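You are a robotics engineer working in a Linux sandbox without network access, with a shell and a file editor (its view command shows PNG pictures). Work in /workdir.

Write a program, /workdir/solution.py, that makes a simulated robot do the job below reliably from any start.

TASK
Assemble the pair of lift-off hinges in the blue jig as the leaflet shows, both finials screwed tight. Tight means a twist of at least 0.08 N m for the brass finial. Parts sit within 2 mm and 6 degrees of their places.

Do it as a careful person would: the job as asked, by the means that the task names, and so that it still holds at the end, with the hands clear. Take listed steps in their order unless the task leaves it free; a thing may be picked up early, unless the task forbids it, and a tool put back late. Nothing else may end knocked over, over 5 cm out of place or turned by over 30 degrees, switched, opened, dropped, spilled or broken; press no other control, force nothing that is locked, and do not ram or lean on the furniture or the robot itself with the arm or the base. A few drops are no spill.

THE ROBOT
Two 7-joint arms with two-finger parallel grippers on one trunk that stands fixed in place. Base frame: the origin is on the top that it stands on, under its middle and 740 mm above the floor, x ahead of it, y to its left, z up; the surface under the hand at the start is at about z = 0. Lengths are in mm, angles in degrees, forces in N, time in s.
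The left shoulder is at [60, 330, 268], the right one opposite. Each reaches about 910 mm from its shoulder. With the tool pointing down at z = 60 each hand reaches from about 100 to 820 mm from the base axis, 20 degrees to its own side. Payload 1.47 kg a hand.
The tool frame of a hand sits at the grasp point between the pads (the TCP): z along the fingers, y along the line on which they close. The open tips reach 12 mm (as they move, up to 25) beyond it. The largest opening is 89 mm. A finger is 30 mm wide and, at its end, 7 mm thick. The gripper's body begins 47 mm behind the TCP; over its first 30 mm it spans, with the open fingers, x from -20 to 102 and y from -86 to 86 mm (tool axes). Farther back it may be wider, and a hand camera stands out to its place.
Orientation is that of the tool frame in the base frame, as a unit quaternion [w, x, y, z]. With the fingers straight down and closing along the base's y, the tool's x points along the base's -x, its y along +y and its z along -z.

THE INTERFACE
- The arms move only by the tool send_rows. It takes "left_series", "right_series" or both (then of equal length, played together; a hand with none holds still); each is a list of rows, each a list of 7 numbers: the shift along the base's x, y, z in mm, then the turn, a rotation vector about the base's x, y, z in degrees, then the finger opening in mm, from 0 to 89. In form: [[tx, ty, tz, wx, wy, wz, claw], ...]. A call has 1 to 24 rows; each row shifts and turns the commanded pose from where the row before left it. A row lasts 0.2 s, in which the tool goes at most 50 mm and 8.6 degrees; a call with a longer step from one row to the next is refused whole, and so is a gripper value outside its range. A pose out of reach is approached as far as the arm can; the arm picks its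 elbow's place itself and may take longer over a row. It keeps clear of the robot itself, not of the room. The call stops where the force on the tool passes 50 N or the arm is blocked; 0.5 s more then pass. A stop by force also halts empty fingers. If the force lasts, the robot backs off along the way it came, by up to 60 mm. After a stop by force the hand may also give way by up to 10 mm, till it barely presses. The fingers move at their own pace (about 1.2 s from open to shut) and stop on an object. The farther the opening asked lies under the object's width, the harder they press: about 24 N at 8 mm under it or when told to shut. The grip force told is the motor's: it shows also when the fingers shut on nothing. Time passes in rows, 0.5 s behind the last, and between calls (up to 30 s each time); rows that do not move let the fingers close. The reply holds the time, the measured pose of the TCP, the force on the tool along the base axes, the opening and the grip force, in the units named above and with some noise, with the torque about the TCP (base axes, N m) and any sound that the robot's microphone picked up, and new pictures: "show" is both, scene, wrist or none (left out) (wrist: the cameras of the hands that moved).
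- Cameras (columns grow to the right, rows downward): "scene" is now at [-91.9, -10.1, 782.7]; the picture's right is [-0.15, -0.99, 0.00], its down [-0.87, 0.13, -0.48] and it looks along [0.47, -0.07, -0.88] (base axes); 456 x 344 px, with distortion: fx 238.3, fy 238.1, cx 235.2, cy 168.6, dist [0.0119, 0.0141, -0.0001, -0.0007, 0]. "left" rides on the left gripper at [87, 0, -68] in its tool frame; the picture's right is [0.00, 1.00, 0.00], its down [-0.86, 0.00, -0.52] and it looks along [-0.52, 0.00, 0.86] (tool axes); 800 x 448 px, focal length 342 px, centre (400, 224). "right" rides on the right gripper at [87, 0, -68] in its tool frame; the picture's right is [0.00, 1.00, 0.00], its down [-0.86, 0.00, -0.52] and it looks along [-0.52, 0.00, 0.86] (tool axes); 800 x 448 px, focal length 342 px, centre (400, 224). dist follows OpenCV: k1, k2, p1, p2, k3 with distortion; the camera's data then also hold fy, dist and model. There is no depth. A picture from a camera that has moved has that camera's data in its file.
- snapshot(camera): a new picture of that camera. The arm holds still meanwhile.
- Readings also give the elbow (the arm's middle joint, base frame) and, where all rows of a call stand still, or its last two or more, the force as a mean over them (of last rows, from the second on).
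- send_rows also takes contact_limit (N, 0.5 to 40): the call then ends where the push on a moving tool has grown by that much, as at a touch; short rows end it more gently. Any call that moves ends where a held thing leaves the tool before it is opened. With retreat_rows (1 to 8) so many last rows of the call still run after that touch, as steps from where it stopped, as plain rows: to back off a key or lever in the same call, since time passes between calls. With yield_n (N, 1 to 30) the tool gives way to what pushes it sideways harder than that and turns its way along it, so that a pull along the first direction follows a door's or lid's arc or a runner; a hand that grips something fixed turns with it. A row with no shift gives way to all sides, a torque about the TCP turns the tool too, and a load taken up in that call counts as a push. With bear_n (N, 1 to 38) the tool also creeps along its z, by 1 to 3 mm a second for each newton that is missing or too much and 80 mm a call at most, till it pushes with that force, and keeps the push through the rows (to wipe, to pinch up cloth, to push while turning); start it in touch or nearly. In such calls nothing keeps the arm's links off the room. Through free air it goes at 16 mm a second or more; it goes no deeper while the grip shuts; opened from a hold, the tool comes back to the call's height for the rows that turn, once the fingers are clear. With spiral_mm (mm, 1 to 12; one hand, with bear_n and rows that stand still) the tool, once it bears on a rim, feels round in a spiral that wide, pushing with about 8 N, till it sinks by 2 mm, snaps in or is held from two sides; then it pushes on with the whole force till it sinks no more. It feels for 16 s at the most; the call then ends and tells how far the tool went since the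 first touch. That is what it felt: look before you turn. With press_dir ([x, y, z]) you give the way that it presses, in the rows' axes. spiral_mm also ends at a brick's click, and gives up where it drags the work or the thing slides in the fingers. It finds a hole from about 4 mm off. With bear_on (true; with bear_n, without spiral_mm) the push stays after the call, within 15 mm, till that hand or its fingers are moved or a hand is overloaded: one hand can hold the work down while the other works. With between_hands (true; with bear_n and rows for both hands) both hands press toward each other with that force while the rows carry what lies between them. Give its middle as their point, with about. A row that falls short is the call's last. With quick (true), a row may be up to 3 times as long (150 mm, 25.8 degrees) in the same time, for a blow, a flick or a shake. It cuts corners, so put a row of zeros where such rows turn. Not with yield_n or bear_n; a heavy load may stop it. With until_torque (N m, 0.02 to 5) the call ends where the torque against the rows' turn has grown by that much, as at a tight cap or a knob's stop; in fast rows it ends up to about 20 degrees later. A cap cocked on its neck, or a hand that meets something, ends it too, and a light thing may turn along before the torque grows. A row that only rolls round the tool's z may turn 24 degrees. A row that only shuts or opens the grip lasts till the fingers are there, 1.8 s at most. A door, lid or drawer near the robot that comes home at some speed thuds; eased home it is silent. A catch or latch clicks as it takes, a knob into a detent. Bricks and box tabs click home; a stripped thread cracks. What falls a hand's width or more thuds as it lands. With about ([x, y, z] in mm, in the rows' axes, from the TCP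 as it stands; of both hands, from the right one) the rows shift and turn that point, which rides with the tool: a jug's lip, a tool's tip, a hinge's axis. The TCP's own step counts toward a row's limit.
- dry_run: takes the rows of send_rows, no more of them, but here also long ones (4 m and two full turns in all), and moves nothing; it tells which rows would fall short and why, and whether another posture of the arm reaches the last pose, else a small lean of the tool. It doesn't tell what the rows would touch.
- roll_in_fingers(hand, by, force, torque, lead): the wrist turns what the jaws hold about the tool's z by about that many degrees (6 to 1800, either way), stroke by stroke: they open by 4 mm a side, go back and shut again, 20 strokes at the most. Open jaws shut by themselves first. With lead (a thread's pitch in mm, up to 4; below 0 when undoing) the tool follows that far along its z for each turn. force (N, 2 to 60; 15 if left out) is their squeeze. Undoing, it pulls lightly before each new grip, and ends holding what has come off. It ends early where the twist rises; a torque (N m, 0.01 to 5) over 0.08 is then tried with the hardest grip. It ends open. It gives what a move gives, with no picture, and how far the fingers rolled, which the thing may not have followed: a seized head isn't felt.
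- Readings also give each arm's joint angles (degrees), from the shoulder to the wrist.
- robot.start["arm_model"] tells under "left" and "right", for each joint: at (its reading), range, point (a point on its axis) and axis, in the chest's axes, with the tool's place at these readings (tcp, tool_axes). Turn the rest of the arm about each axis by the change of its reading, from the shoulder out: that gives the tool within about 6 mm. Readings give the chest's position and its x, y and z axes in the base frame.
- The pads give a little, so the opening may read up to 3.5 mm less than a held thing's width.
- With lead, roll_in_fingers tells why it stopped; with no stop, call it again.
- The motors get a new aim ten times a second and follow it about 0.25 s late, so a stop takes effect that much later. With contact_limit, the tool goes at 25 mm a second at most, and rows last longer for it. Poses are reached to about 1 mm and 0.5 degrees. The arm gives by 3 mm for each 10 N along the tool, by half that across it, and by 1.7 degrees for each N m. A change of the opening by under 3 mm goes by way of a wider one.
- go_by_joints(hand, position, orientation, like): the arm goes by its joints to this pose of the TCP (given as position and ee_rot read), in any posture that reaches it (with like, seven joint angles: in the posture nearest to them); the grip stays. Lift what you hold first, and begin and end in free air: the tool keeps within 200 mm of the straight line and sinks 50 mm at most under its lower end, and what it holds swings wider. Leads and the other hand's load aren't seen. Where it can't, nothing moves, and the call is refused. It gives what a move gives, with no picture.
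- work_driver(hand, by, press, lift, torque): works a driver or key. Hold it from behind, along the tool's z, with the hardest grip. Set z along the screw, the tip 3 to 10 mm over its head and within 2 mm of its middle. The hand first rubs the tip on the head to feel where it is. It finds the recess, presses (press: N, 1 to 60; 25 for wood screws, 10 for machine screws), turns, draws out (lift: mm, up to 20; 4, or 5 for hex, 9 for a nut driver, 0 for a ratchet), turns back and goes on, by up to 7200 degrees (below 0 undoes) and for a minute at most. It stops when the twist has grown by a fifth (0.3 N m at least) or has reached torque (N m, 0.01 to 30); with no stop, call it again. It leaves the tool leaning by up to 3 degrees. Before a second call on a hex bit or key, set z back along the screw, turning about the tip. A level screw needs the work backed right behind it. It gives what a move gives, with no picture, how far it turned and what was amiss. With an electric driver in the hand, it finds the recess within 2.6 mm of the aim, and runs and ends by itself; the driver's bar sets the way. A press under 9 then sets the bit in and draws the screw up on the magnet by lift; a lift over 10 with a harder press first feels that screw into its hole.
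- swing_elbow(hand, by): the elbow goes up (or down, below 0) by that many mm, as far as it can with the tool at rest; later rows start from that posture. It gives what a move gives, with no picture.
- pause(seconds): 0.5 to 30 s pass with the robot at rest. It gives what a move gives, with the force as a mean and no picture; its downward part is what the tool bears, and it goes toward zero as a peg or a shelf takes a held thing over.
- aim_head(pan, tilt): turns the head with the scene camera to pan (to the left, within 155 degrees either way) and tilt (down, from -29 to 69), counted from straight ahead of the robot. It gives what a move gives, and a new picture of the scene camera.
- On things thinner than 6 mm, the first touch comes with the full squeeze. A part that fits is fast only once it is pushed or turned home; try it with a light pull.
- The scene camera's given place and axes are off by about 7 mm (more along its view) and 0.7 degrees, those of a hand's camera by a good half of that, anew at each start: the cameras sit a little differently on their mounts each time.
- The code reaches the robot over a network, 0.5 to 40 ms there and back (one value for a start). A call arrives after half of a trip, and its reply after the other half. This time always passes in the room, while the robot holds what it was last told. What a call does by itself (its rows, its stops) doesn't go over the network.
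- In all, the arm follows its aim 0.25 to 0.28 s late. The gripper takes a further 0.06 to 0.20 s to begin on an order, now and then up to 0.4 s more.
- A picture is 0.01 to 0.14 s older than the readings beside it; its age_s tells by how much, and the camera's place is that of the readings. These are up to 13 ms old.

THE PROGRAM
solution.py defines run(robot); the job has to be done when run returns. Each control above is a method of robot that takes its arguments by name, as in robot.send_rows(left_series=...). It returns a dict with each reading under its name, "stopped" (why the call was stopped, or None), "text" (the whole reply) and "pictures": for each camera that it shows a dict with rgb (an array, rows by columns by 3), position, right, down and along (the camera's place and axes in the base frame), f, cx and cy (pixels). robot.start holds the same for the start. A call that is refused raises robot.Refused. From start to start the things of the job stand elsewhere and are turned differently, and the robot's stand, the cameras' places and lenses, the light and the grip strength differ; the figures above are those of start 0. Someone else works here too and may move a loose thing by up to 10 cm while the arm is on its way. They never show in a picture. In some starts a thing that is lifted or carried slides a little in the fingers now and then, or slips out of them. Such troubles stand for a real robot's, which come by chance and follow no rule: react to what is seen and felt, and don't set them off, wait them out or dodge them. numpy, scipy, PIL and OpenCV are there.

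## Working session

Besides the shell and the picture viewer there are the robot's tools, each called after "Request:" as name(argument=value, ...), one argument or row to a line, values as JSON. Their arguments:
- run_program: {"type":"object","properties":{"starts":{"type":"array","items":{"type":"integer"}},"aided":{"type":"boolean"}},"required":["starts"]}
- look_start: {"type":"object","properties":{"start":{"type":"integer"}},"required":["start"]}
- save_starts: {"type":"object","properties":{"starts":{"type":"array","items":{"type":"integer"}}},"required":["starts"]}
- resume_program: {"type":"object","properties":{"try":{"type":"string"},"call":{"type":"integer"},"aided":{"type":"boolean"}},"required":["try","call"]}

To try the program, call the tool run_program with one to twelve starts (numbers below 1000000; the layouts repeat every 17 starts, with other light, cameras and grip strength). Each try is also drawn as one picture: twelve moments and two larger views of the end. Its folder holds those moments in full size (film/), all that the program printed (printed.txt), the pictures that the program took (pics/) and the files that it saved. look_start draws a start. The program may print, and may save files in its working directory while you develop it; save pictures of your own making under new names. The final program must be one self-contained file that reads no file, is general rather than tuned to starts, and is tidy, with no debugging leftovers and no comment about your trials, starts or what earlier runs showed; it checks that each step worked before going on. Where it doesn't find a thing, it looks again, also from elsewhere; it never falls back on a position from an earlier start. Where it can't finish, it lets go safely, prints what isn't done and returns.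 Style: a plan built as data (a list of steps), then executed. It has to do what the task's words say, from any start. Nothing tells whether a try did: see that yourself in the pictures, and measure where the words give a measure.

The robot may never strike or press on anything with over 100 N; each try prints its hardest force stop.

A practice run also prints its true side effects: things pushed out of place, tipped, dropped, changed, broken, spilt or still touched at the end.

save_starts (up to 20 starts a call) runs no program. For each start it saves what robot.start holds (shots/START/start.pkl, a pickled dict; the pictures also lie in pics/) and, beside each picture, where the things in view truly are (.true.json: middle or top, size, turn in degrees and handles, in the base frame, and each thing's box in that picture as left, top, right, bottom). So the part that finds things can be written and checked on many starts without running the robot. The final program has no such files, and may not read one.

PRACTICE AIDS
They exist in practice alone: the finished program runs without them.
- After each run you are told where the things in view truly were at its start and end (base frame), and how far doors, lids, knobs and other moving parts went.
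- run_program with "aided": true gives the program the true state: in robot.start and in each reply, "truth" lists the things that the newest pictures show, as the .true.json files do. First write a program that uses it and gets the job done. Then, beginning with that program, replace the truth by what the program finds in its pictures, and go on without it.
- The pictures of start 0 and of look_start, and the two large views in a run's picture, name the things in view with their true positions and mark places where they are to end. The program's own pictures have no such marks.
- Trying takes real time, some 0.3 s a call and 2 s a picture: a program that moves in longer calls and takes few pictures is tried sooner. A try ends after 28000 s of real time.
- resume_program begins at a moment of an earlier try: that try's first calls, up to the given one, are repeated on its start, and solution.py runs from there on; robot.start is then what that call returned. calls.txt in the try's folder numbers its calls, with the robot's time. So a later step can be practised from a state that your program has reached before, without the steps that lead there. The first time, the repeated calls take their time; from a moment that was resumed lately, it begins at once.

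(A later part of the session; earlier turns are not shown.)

View /tmp/a.png

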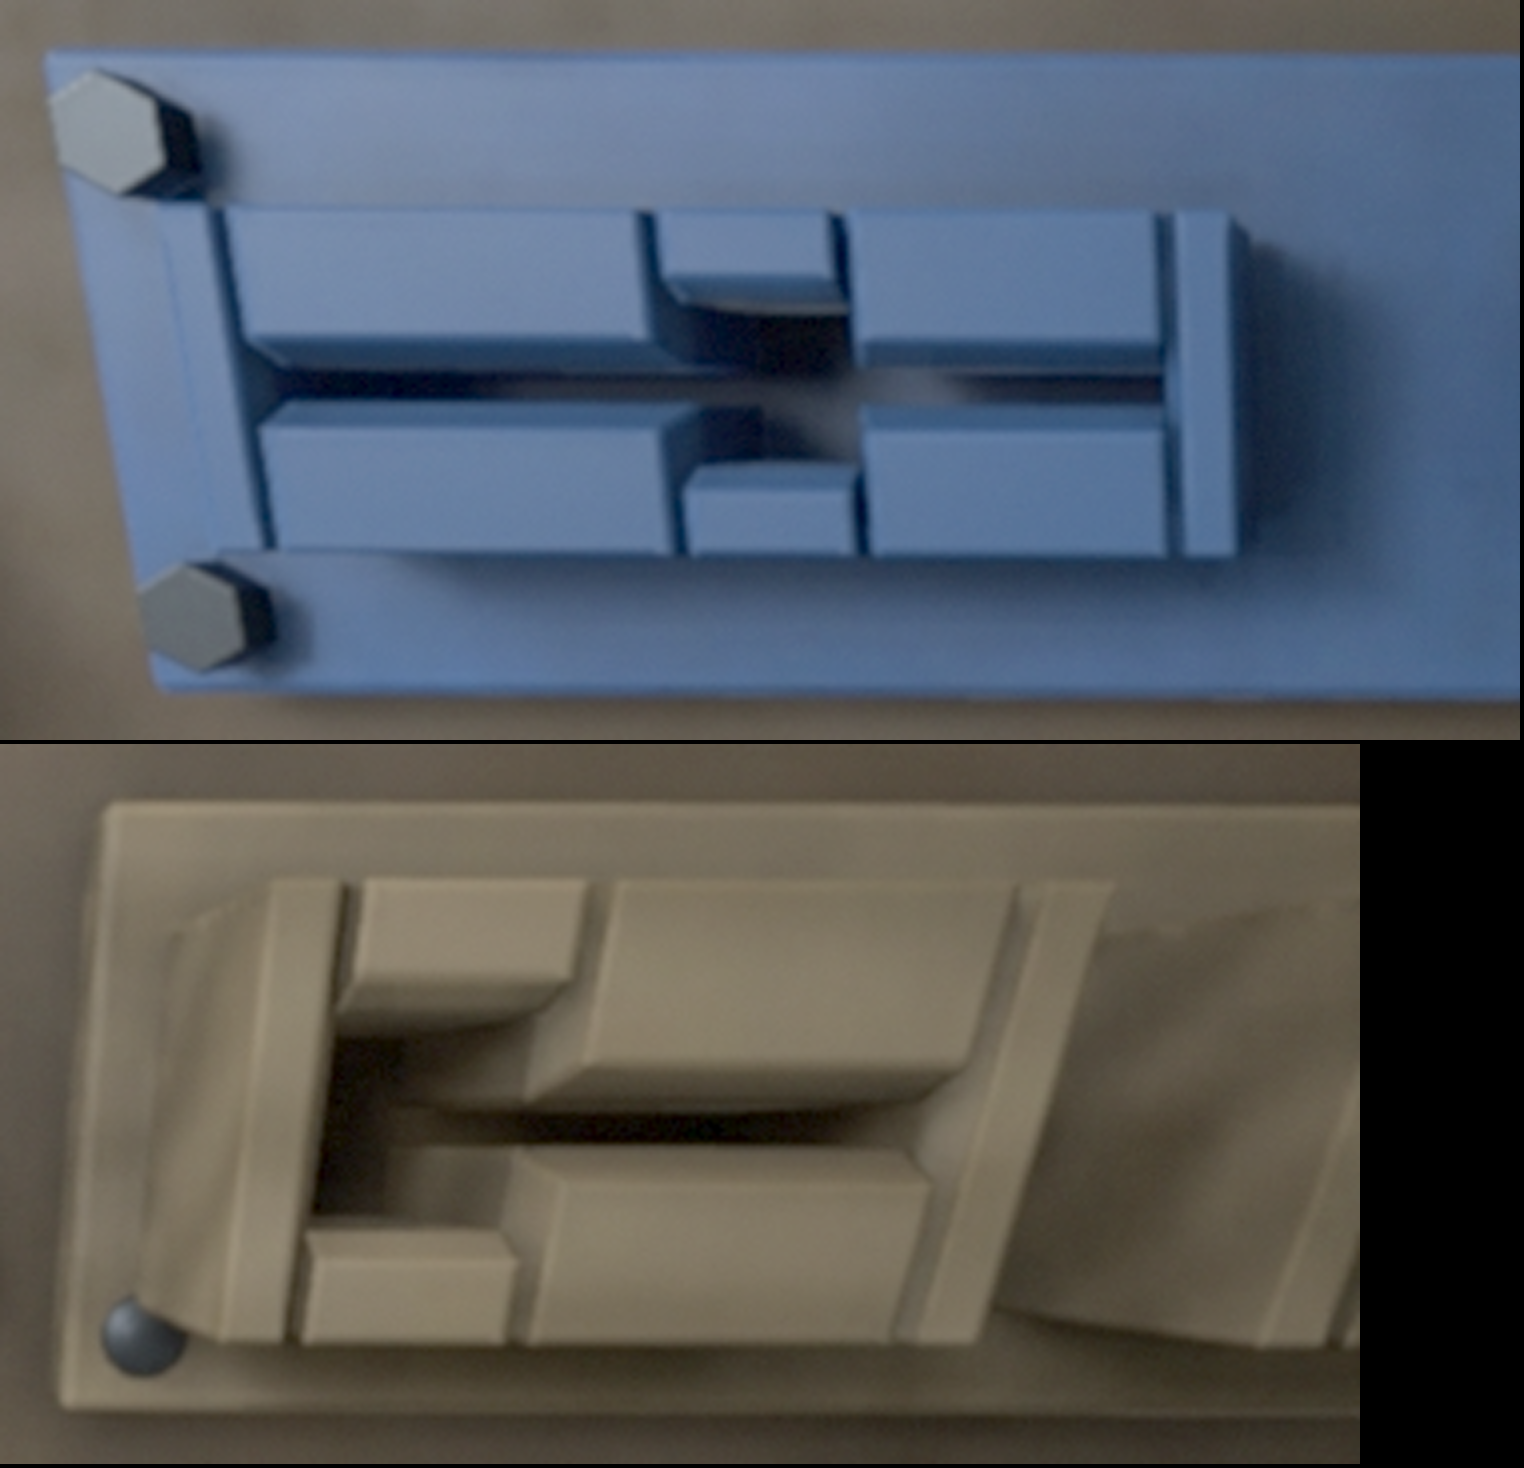

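View /tmp/b.png

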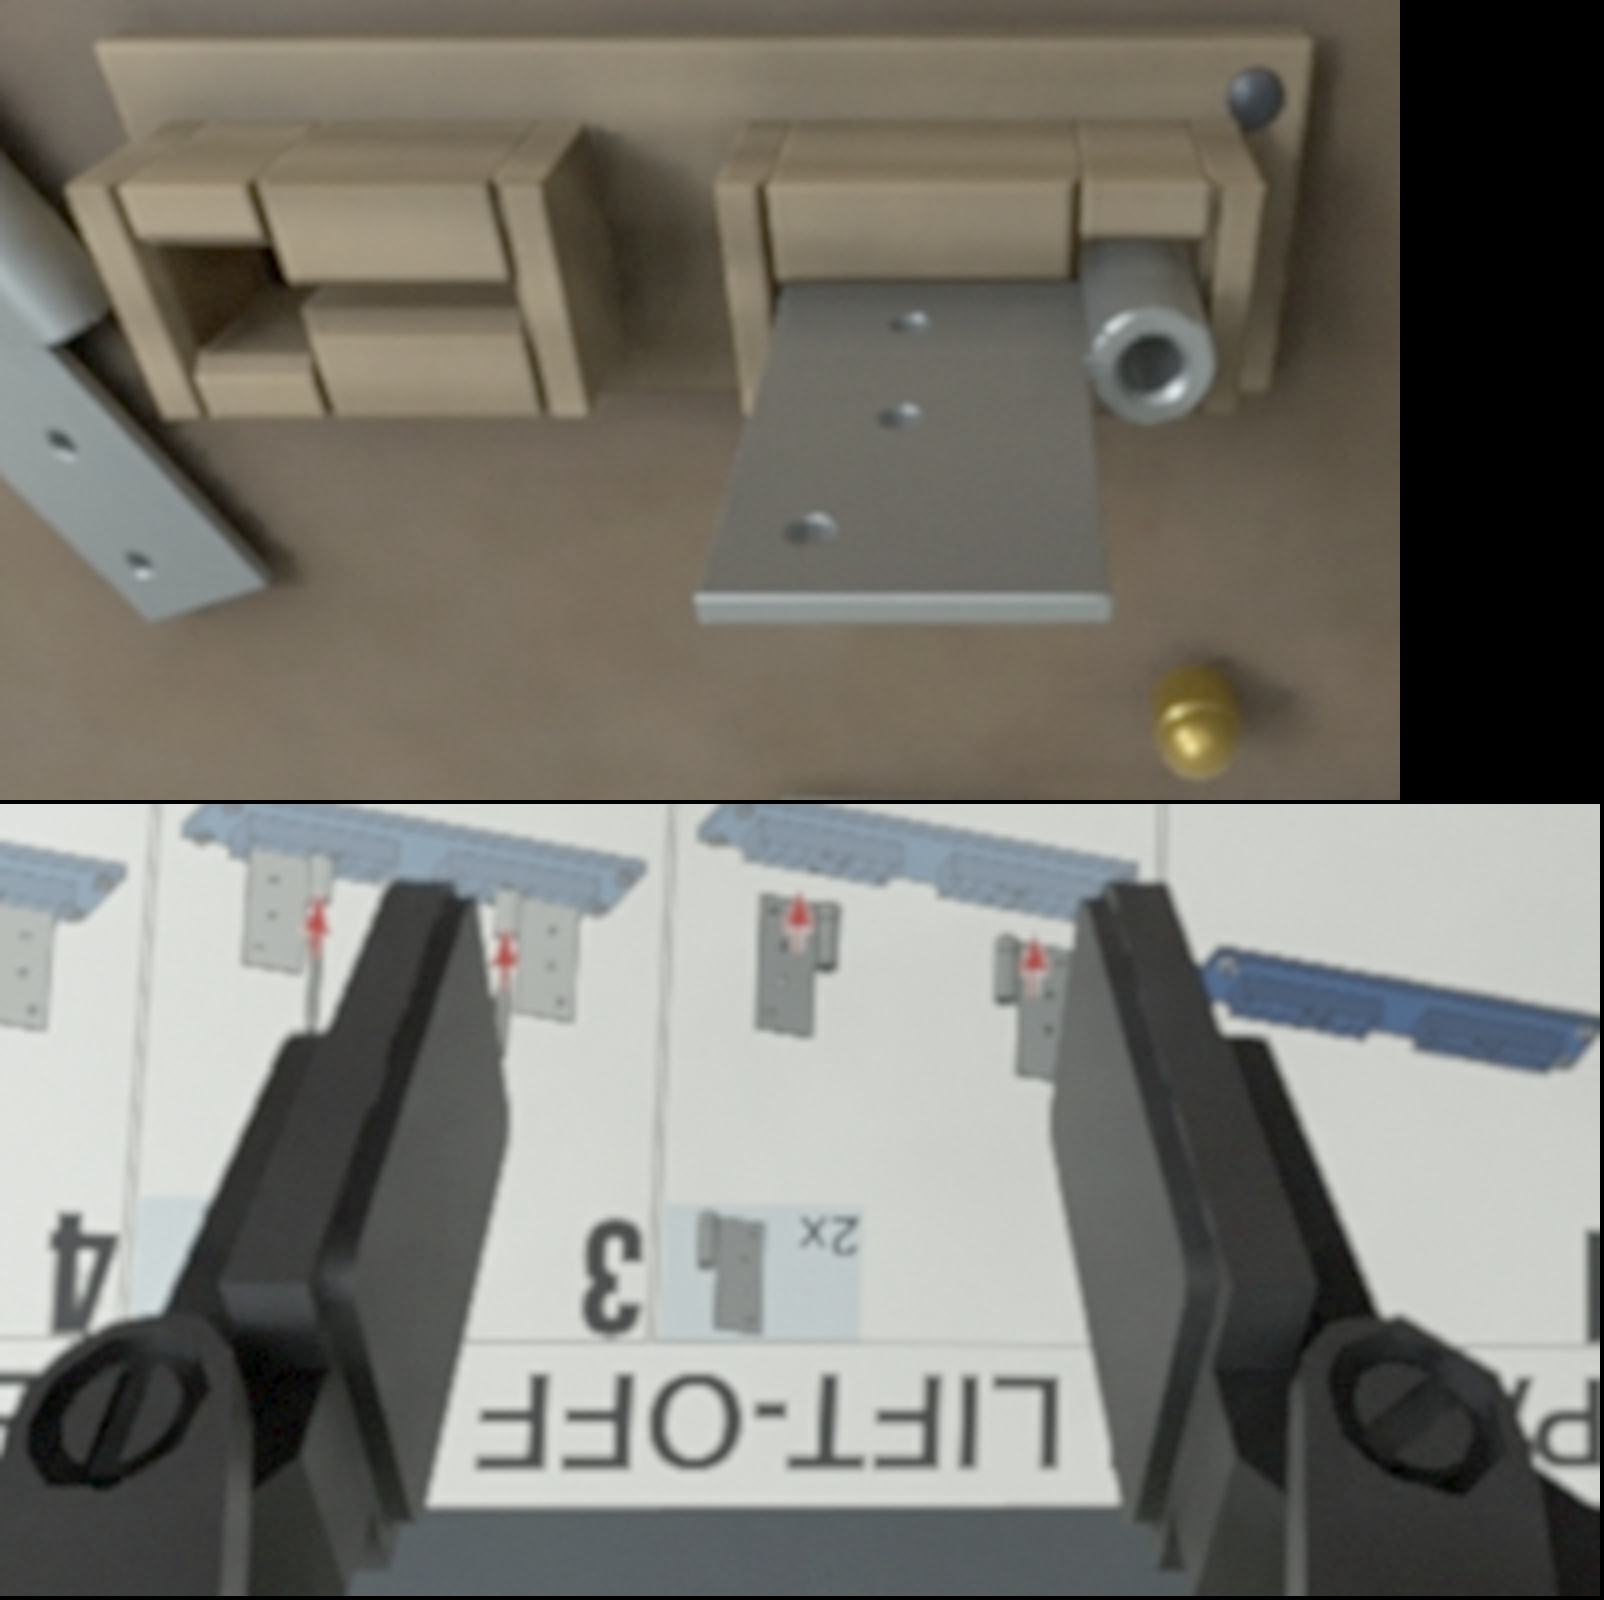

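```bash
cd /workdir && cat > dev/sfm.py <<'EOF'
import pickle,numpy as np,cv2,sys,itertools
from scipy.spatial.transform import Rotation as Rot
from scipy.optimize import least_squares
def load(runs,cam):
    V=[]
    for r in runs:
        for e in pickle.load(open(f'/workdir/runs/{r}/log.pkl','rb')):
            if e['cam']==cam:
                p=e['pic']; R=np.array([p['right'],p['down'],p['along']]).T; u,_,vt=np.linalg.svd(R); R=u@vt
                V.append(dict(C=np.array(p['position'],float),R=R,f=p['f'],rgb=p['rgb'],name=e['name'],pose=e.get('pose')))
    return V
def corr(v,x): return v['C']+v['R']@x[:3], v['R']@Rot.from_rotvec(np.radians(x[3:6])).as_matrix()
if __name__=='__main__':
    V=load(['003_start0','004_start0','006_start0'],'right')
    for v in V:
        if v['pose']: print(np.round(v['pose'][1].T@(v['C']-v['pose'][0]),2),np.round(Rot.from_matrix(v['pose'][1].T@v['R']).as_euler('xyz',degrees=True),2))
    V=V[:-6]
    sift=cv2.SIFT_create(contrastThreshold=0.015)
    for v in V:
        g=cv2.cvtColor(v['rgb'],cv2.COLOR_RGB2GRAY); g=(255*(g/255.)**0.6).astype(np.uint8)
        m=np.full(g.shape,255,np.uint8); m[280:,60:290]=0; m[280:,510:740]=0
        k,d=sift.detectAndCompute(g,m); v['k']=np.array([q.pt for q in k])-0.25; v['d']=d
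    M=[]
    for i,j in itertools.combinations(range(len(V)),2):
        ms=cv2.BFMatcher().knnMatch(V[i]['d'],V[j]['d'],2)
        for a,b in ms:
            if a.distance<0.7*b.distance: M.append((i,j,*V[i]['k'][a.queryIdx],*V[j]['k'][a.trainIdx]))
    M=np.array(M); I=M[:,0].astype(int); J=M[:,1].astype(int)
    def res(x,full=False):
        CR=[corr(v,x) for v in V]; C=np.array([c[0] for c in CR]); R=np.array([c[1] for c in CR]); f=341.8+x[6]
        def ray(I,uv):
            d=np.einsum('nij,nj->ni',R[I],np.c_[(uv-[399.5,223.5])/f,np.ones(len(uv))]); return d/np.linalg.norm(d,axis=1)[:,None]
        a=ray(I,M[:,2:4]); b=ray(J,M[:,4:6]); t=C[J]-C[I]
        n=np.cross(t,a+b); n/=np.linalg.norm(n,axis=1)[:,None]
        return f*np.einsum('ni,ni->n',n,a-b)
    x=np.zeros(7)
    for s in (5,2,1,0.4):
        x=least_squares(res,x,loss='cauchy',f_scale=s).x; r=res(x); print(s,np.round(x,3),len(r),np.median(abs(r)))
    x6=least_squares(lambda y:res(np.r_[y,0]),x[:6],loss='cauchy',f_scale=.4).x; print(np.round(x6,3),np.median(abs(res(np.r_[x6,0]))))
EOF
python3 dev/sfm.py
```

```text
[ 86.47  -0.81 -67.79] [-3.110e+01 -4.000e-02  8.999e+01]
[ 86.44  -0.4  -67.53] [-3.109e+01 -6.000e-02  9.002e+01]
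[ 86.24  -0.46 -67.66] [-3.115e+01 -4.000e-02  9.006e+01]
[ 85.8   -0.58 -68.1 ] [-3.110e+01 -4.000e-02  9.007e+01]
[ 85.78  -0.15 -67.8 ] [-3.121e+01  5.000e-02  9.002e+01]
[ 85.78   0.33 -68.05] [-3.112e+01  2.000e-02  9.004e+01]
[ 86.34   0.73 -67.37] [-31.16   0.11  90.02]
[ 86.61   0.76 -67.35] [-3.124e+01  7.000e-02  9.002e+01]
[ 85.87   0.12 -67.45] [-3.128e+01 -4.000e-02  9.005e+01]
[ 86.24  -0.65 -67.45] [-3.112e+01  2.000e-02  9.006e+01]
[ 86.47  -1.02 -67.45] [-3.115e+01  2.000e-02  9.003e+01]
[ 8.565e+01  3.000e-02 -6.759e+01] [-3.118e+01  8.000e-02  9.010e+01]
[ 86.1   -0.25 -67.48] [-3.121e+01 -3.000e-02  8.998e+01]
[ 86.51   0.91 -67.8 ] [-3.109e+01  4.000e-02  9.002e+01]
[ 8.570e+01  8.000e-02 -6.798e+01] [-31.24   0.    90.08]
[ 86.45  -0.71 -67.59] [-3.108e+01 -6.000e-02  8.999e+01]
[ 86.54  -0.92 -67.64] [-3.107e+01 -4.000e-02  8.995e+01]
[ 86.54  -0.92 -67.64] [-3.108e+01 -4.000e-02  8.995e+01]
[ 86.54  -0.92 -67.64] [-3.108e+01 -4.000e-02  8.995e+01]
[ 86.54  -0.82 -67.64] [-3.108e+01 -5.000e-02  8.996e+01]
[ 86.63  -0.82 -67.68] [-3.108e+01 -5.000e-02  8.996e+01]
[ 86.63  -0.82 -67.68] [-3.108e+01 -5.000e-02  8.996e+01]
5 [ 1.636 -0.515  3.747 -0.26   0.045 -0.111 -5.334] 14583 1.4441231639914895
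2 [ 1.563 -0.069  1.366 -0.163  0.06  -0.105 -1.595] 14583 1.3890278056299452
1 [ 1.549  0.002  0.935 -0.147  0.064 -0.105 -0.901] 14583 1.3909196843486344
0.4 [ 1.542  0.034  0.744 -0.14   0.066 -0.107 -0.6  ] 14583 1.394603264491804
[ 1.521 -0.032  0.35  -0.151  0.07  -0.107] 1.3915892979577849
```

```bash
cd /workdir && cat > dev/rect.py <<'EOF'
import sys; sys.path.insert(0,'/workdir/dev')
from sfm import *
X0=np.array([1.52,-0.03,0.35,-0.15,0.07,-0.107])
def rect(v,z,xr,yr,sc,x=X0,grid=10):
    C,R=corr(v,x)
    xs=np.arange(xr[0],xr[1],1/sc); ys=np.arange(yr[0],yr[1],1/sc)
    P=np.stack(np.broadcast_arrays(xs[:,None],ys[None,:],z),-1); q=(P-C)@R
    u=(q[...,0]/q[...,2]*v['f']+399.5).astype(np.float32); w=(q[...,1]/q[...,2]*v['f']+223.5).astype(np.float32)
    im=cv2.remap((255*(v['rgb'][...,::-1]/255.)**0.6).astype(np.uint8),u,w,cv2.INTER_CUBIC)
    for a in range(int(np.ceil(xr[0]/grid))*grid,int(xr[1]),grid):
        for b in range(int(np.ceil(yr[0]/grid))*grid,int(yr[1]),grid): cv2.circle(im,(int((b-yr[0])*sc),int((a-xr[0])*sc)),1,(0,0,255),-1)
        cv2.putText(im,str(a),(0,int((a-xr[0])*sc)+4),0,.4,(0,255,255))
    for b in range(int(np.ceil(yr[0]/grid))*grid,int(yr[1]),grid*2): cv2.putText(im,str(b),(int((b-yr[0])*sc)-14,10),0,.4,(0,255,255))
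    return im
def tri(V,obs,x=X0):
    A=np.zeros((3,3));b=np.zeros(3)
    for i,u,w in obs:
        C,R=corr(V[i],x); d=R@np.array([(u-399.5)/341.8,(w-223.5)/341.8,1]); d/=np.linalg.norm(d); M=np.eye(3)-np.outer(d,d); A+=M;b+=M@C
    return np.linalg.solve(A,b)
if __name__=='__main__':
    V=load(['003_start0','004_start0','006_start0'],'right')
    for i,v in enumerate(V): print(i,v['name'],v['C'])
    cv2.imwrite('/tmp/a.png',np.vstack([rect(V[2],10,(280,380),(-230,90),5),rect(V[2],28,(295,365),(-230,90),5),rect(V[11],28,(295,365),(-230,90),5)]))
    cv2.imwrite('/tmp/b.png',np.vstack([rect(V[19],8,(310,390),(-520,-200),5),rect(V[19],40,(320,380),(-520,-200),5),rect(V[20],40,(320,380),(-520,-200),5),rect(V[4],24,(215,275),(-520,-200),5)]))
EOF
python3 dev/rect.py
```

```text
0 leaflet [ 330.5 -130.9  339.7]
1 jig [328.2 -68.6 259.7]
2 jig2 [332.  -70.5 168.5]
3 rackR [ 250.3 -301.4  298.8]
4 rackR2 [ 212.5 -280.4  201.3]
5 leaflet [ 401.2 -129.3  230. ]
6 leaflet [ 379.8 -132.9  150.1]
7 frame [ 269.6 -310.5  218.7]
8 door [ 351.6 -471.4  151.5]
9 door [ 339.1 -411.9  138.4]
10 jig [330.4 -70.4 242.3]
11 jig [253.1 -70.6 231.9]
12 jig [391.7 -70.8 237.5]
13 jig [331.9 -70.9 272.5]
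14 jig [328.3 -72.  315.3]
15 jig [330.8 -72.1 274.2]
16 jig [366.3 -70.3 243. ]
17 jig [310.  -72.2 242.3]
18 jig [328.6 -71.4 314.9]
19 rack [ 319.6 -330.9  244. ]
20 rack [ 243.5 -329.7  229.2]
21 rack [ 318.7 -331.9  294.4]
22 rack [ 319.4 -237.3  278.3]
23 rack [ 338.4 -326.2  243.5]
24 rack [ 321.3 -333.7  293.9]
25 fingers [ 334.5 -130.1  283.3]
26 fingers [ 334.4 -131.2  283.3]
27 fingers [ 334.4 -131.2  283.3]
28 fingers [ 334.4 -131.2  283.3]
29 fingers [ 334.4 -131.2  283.2]
30 fingers [ 334.4 -131.2  283.2]
31 fingers [ 334.4 -131.2  283.2]
```

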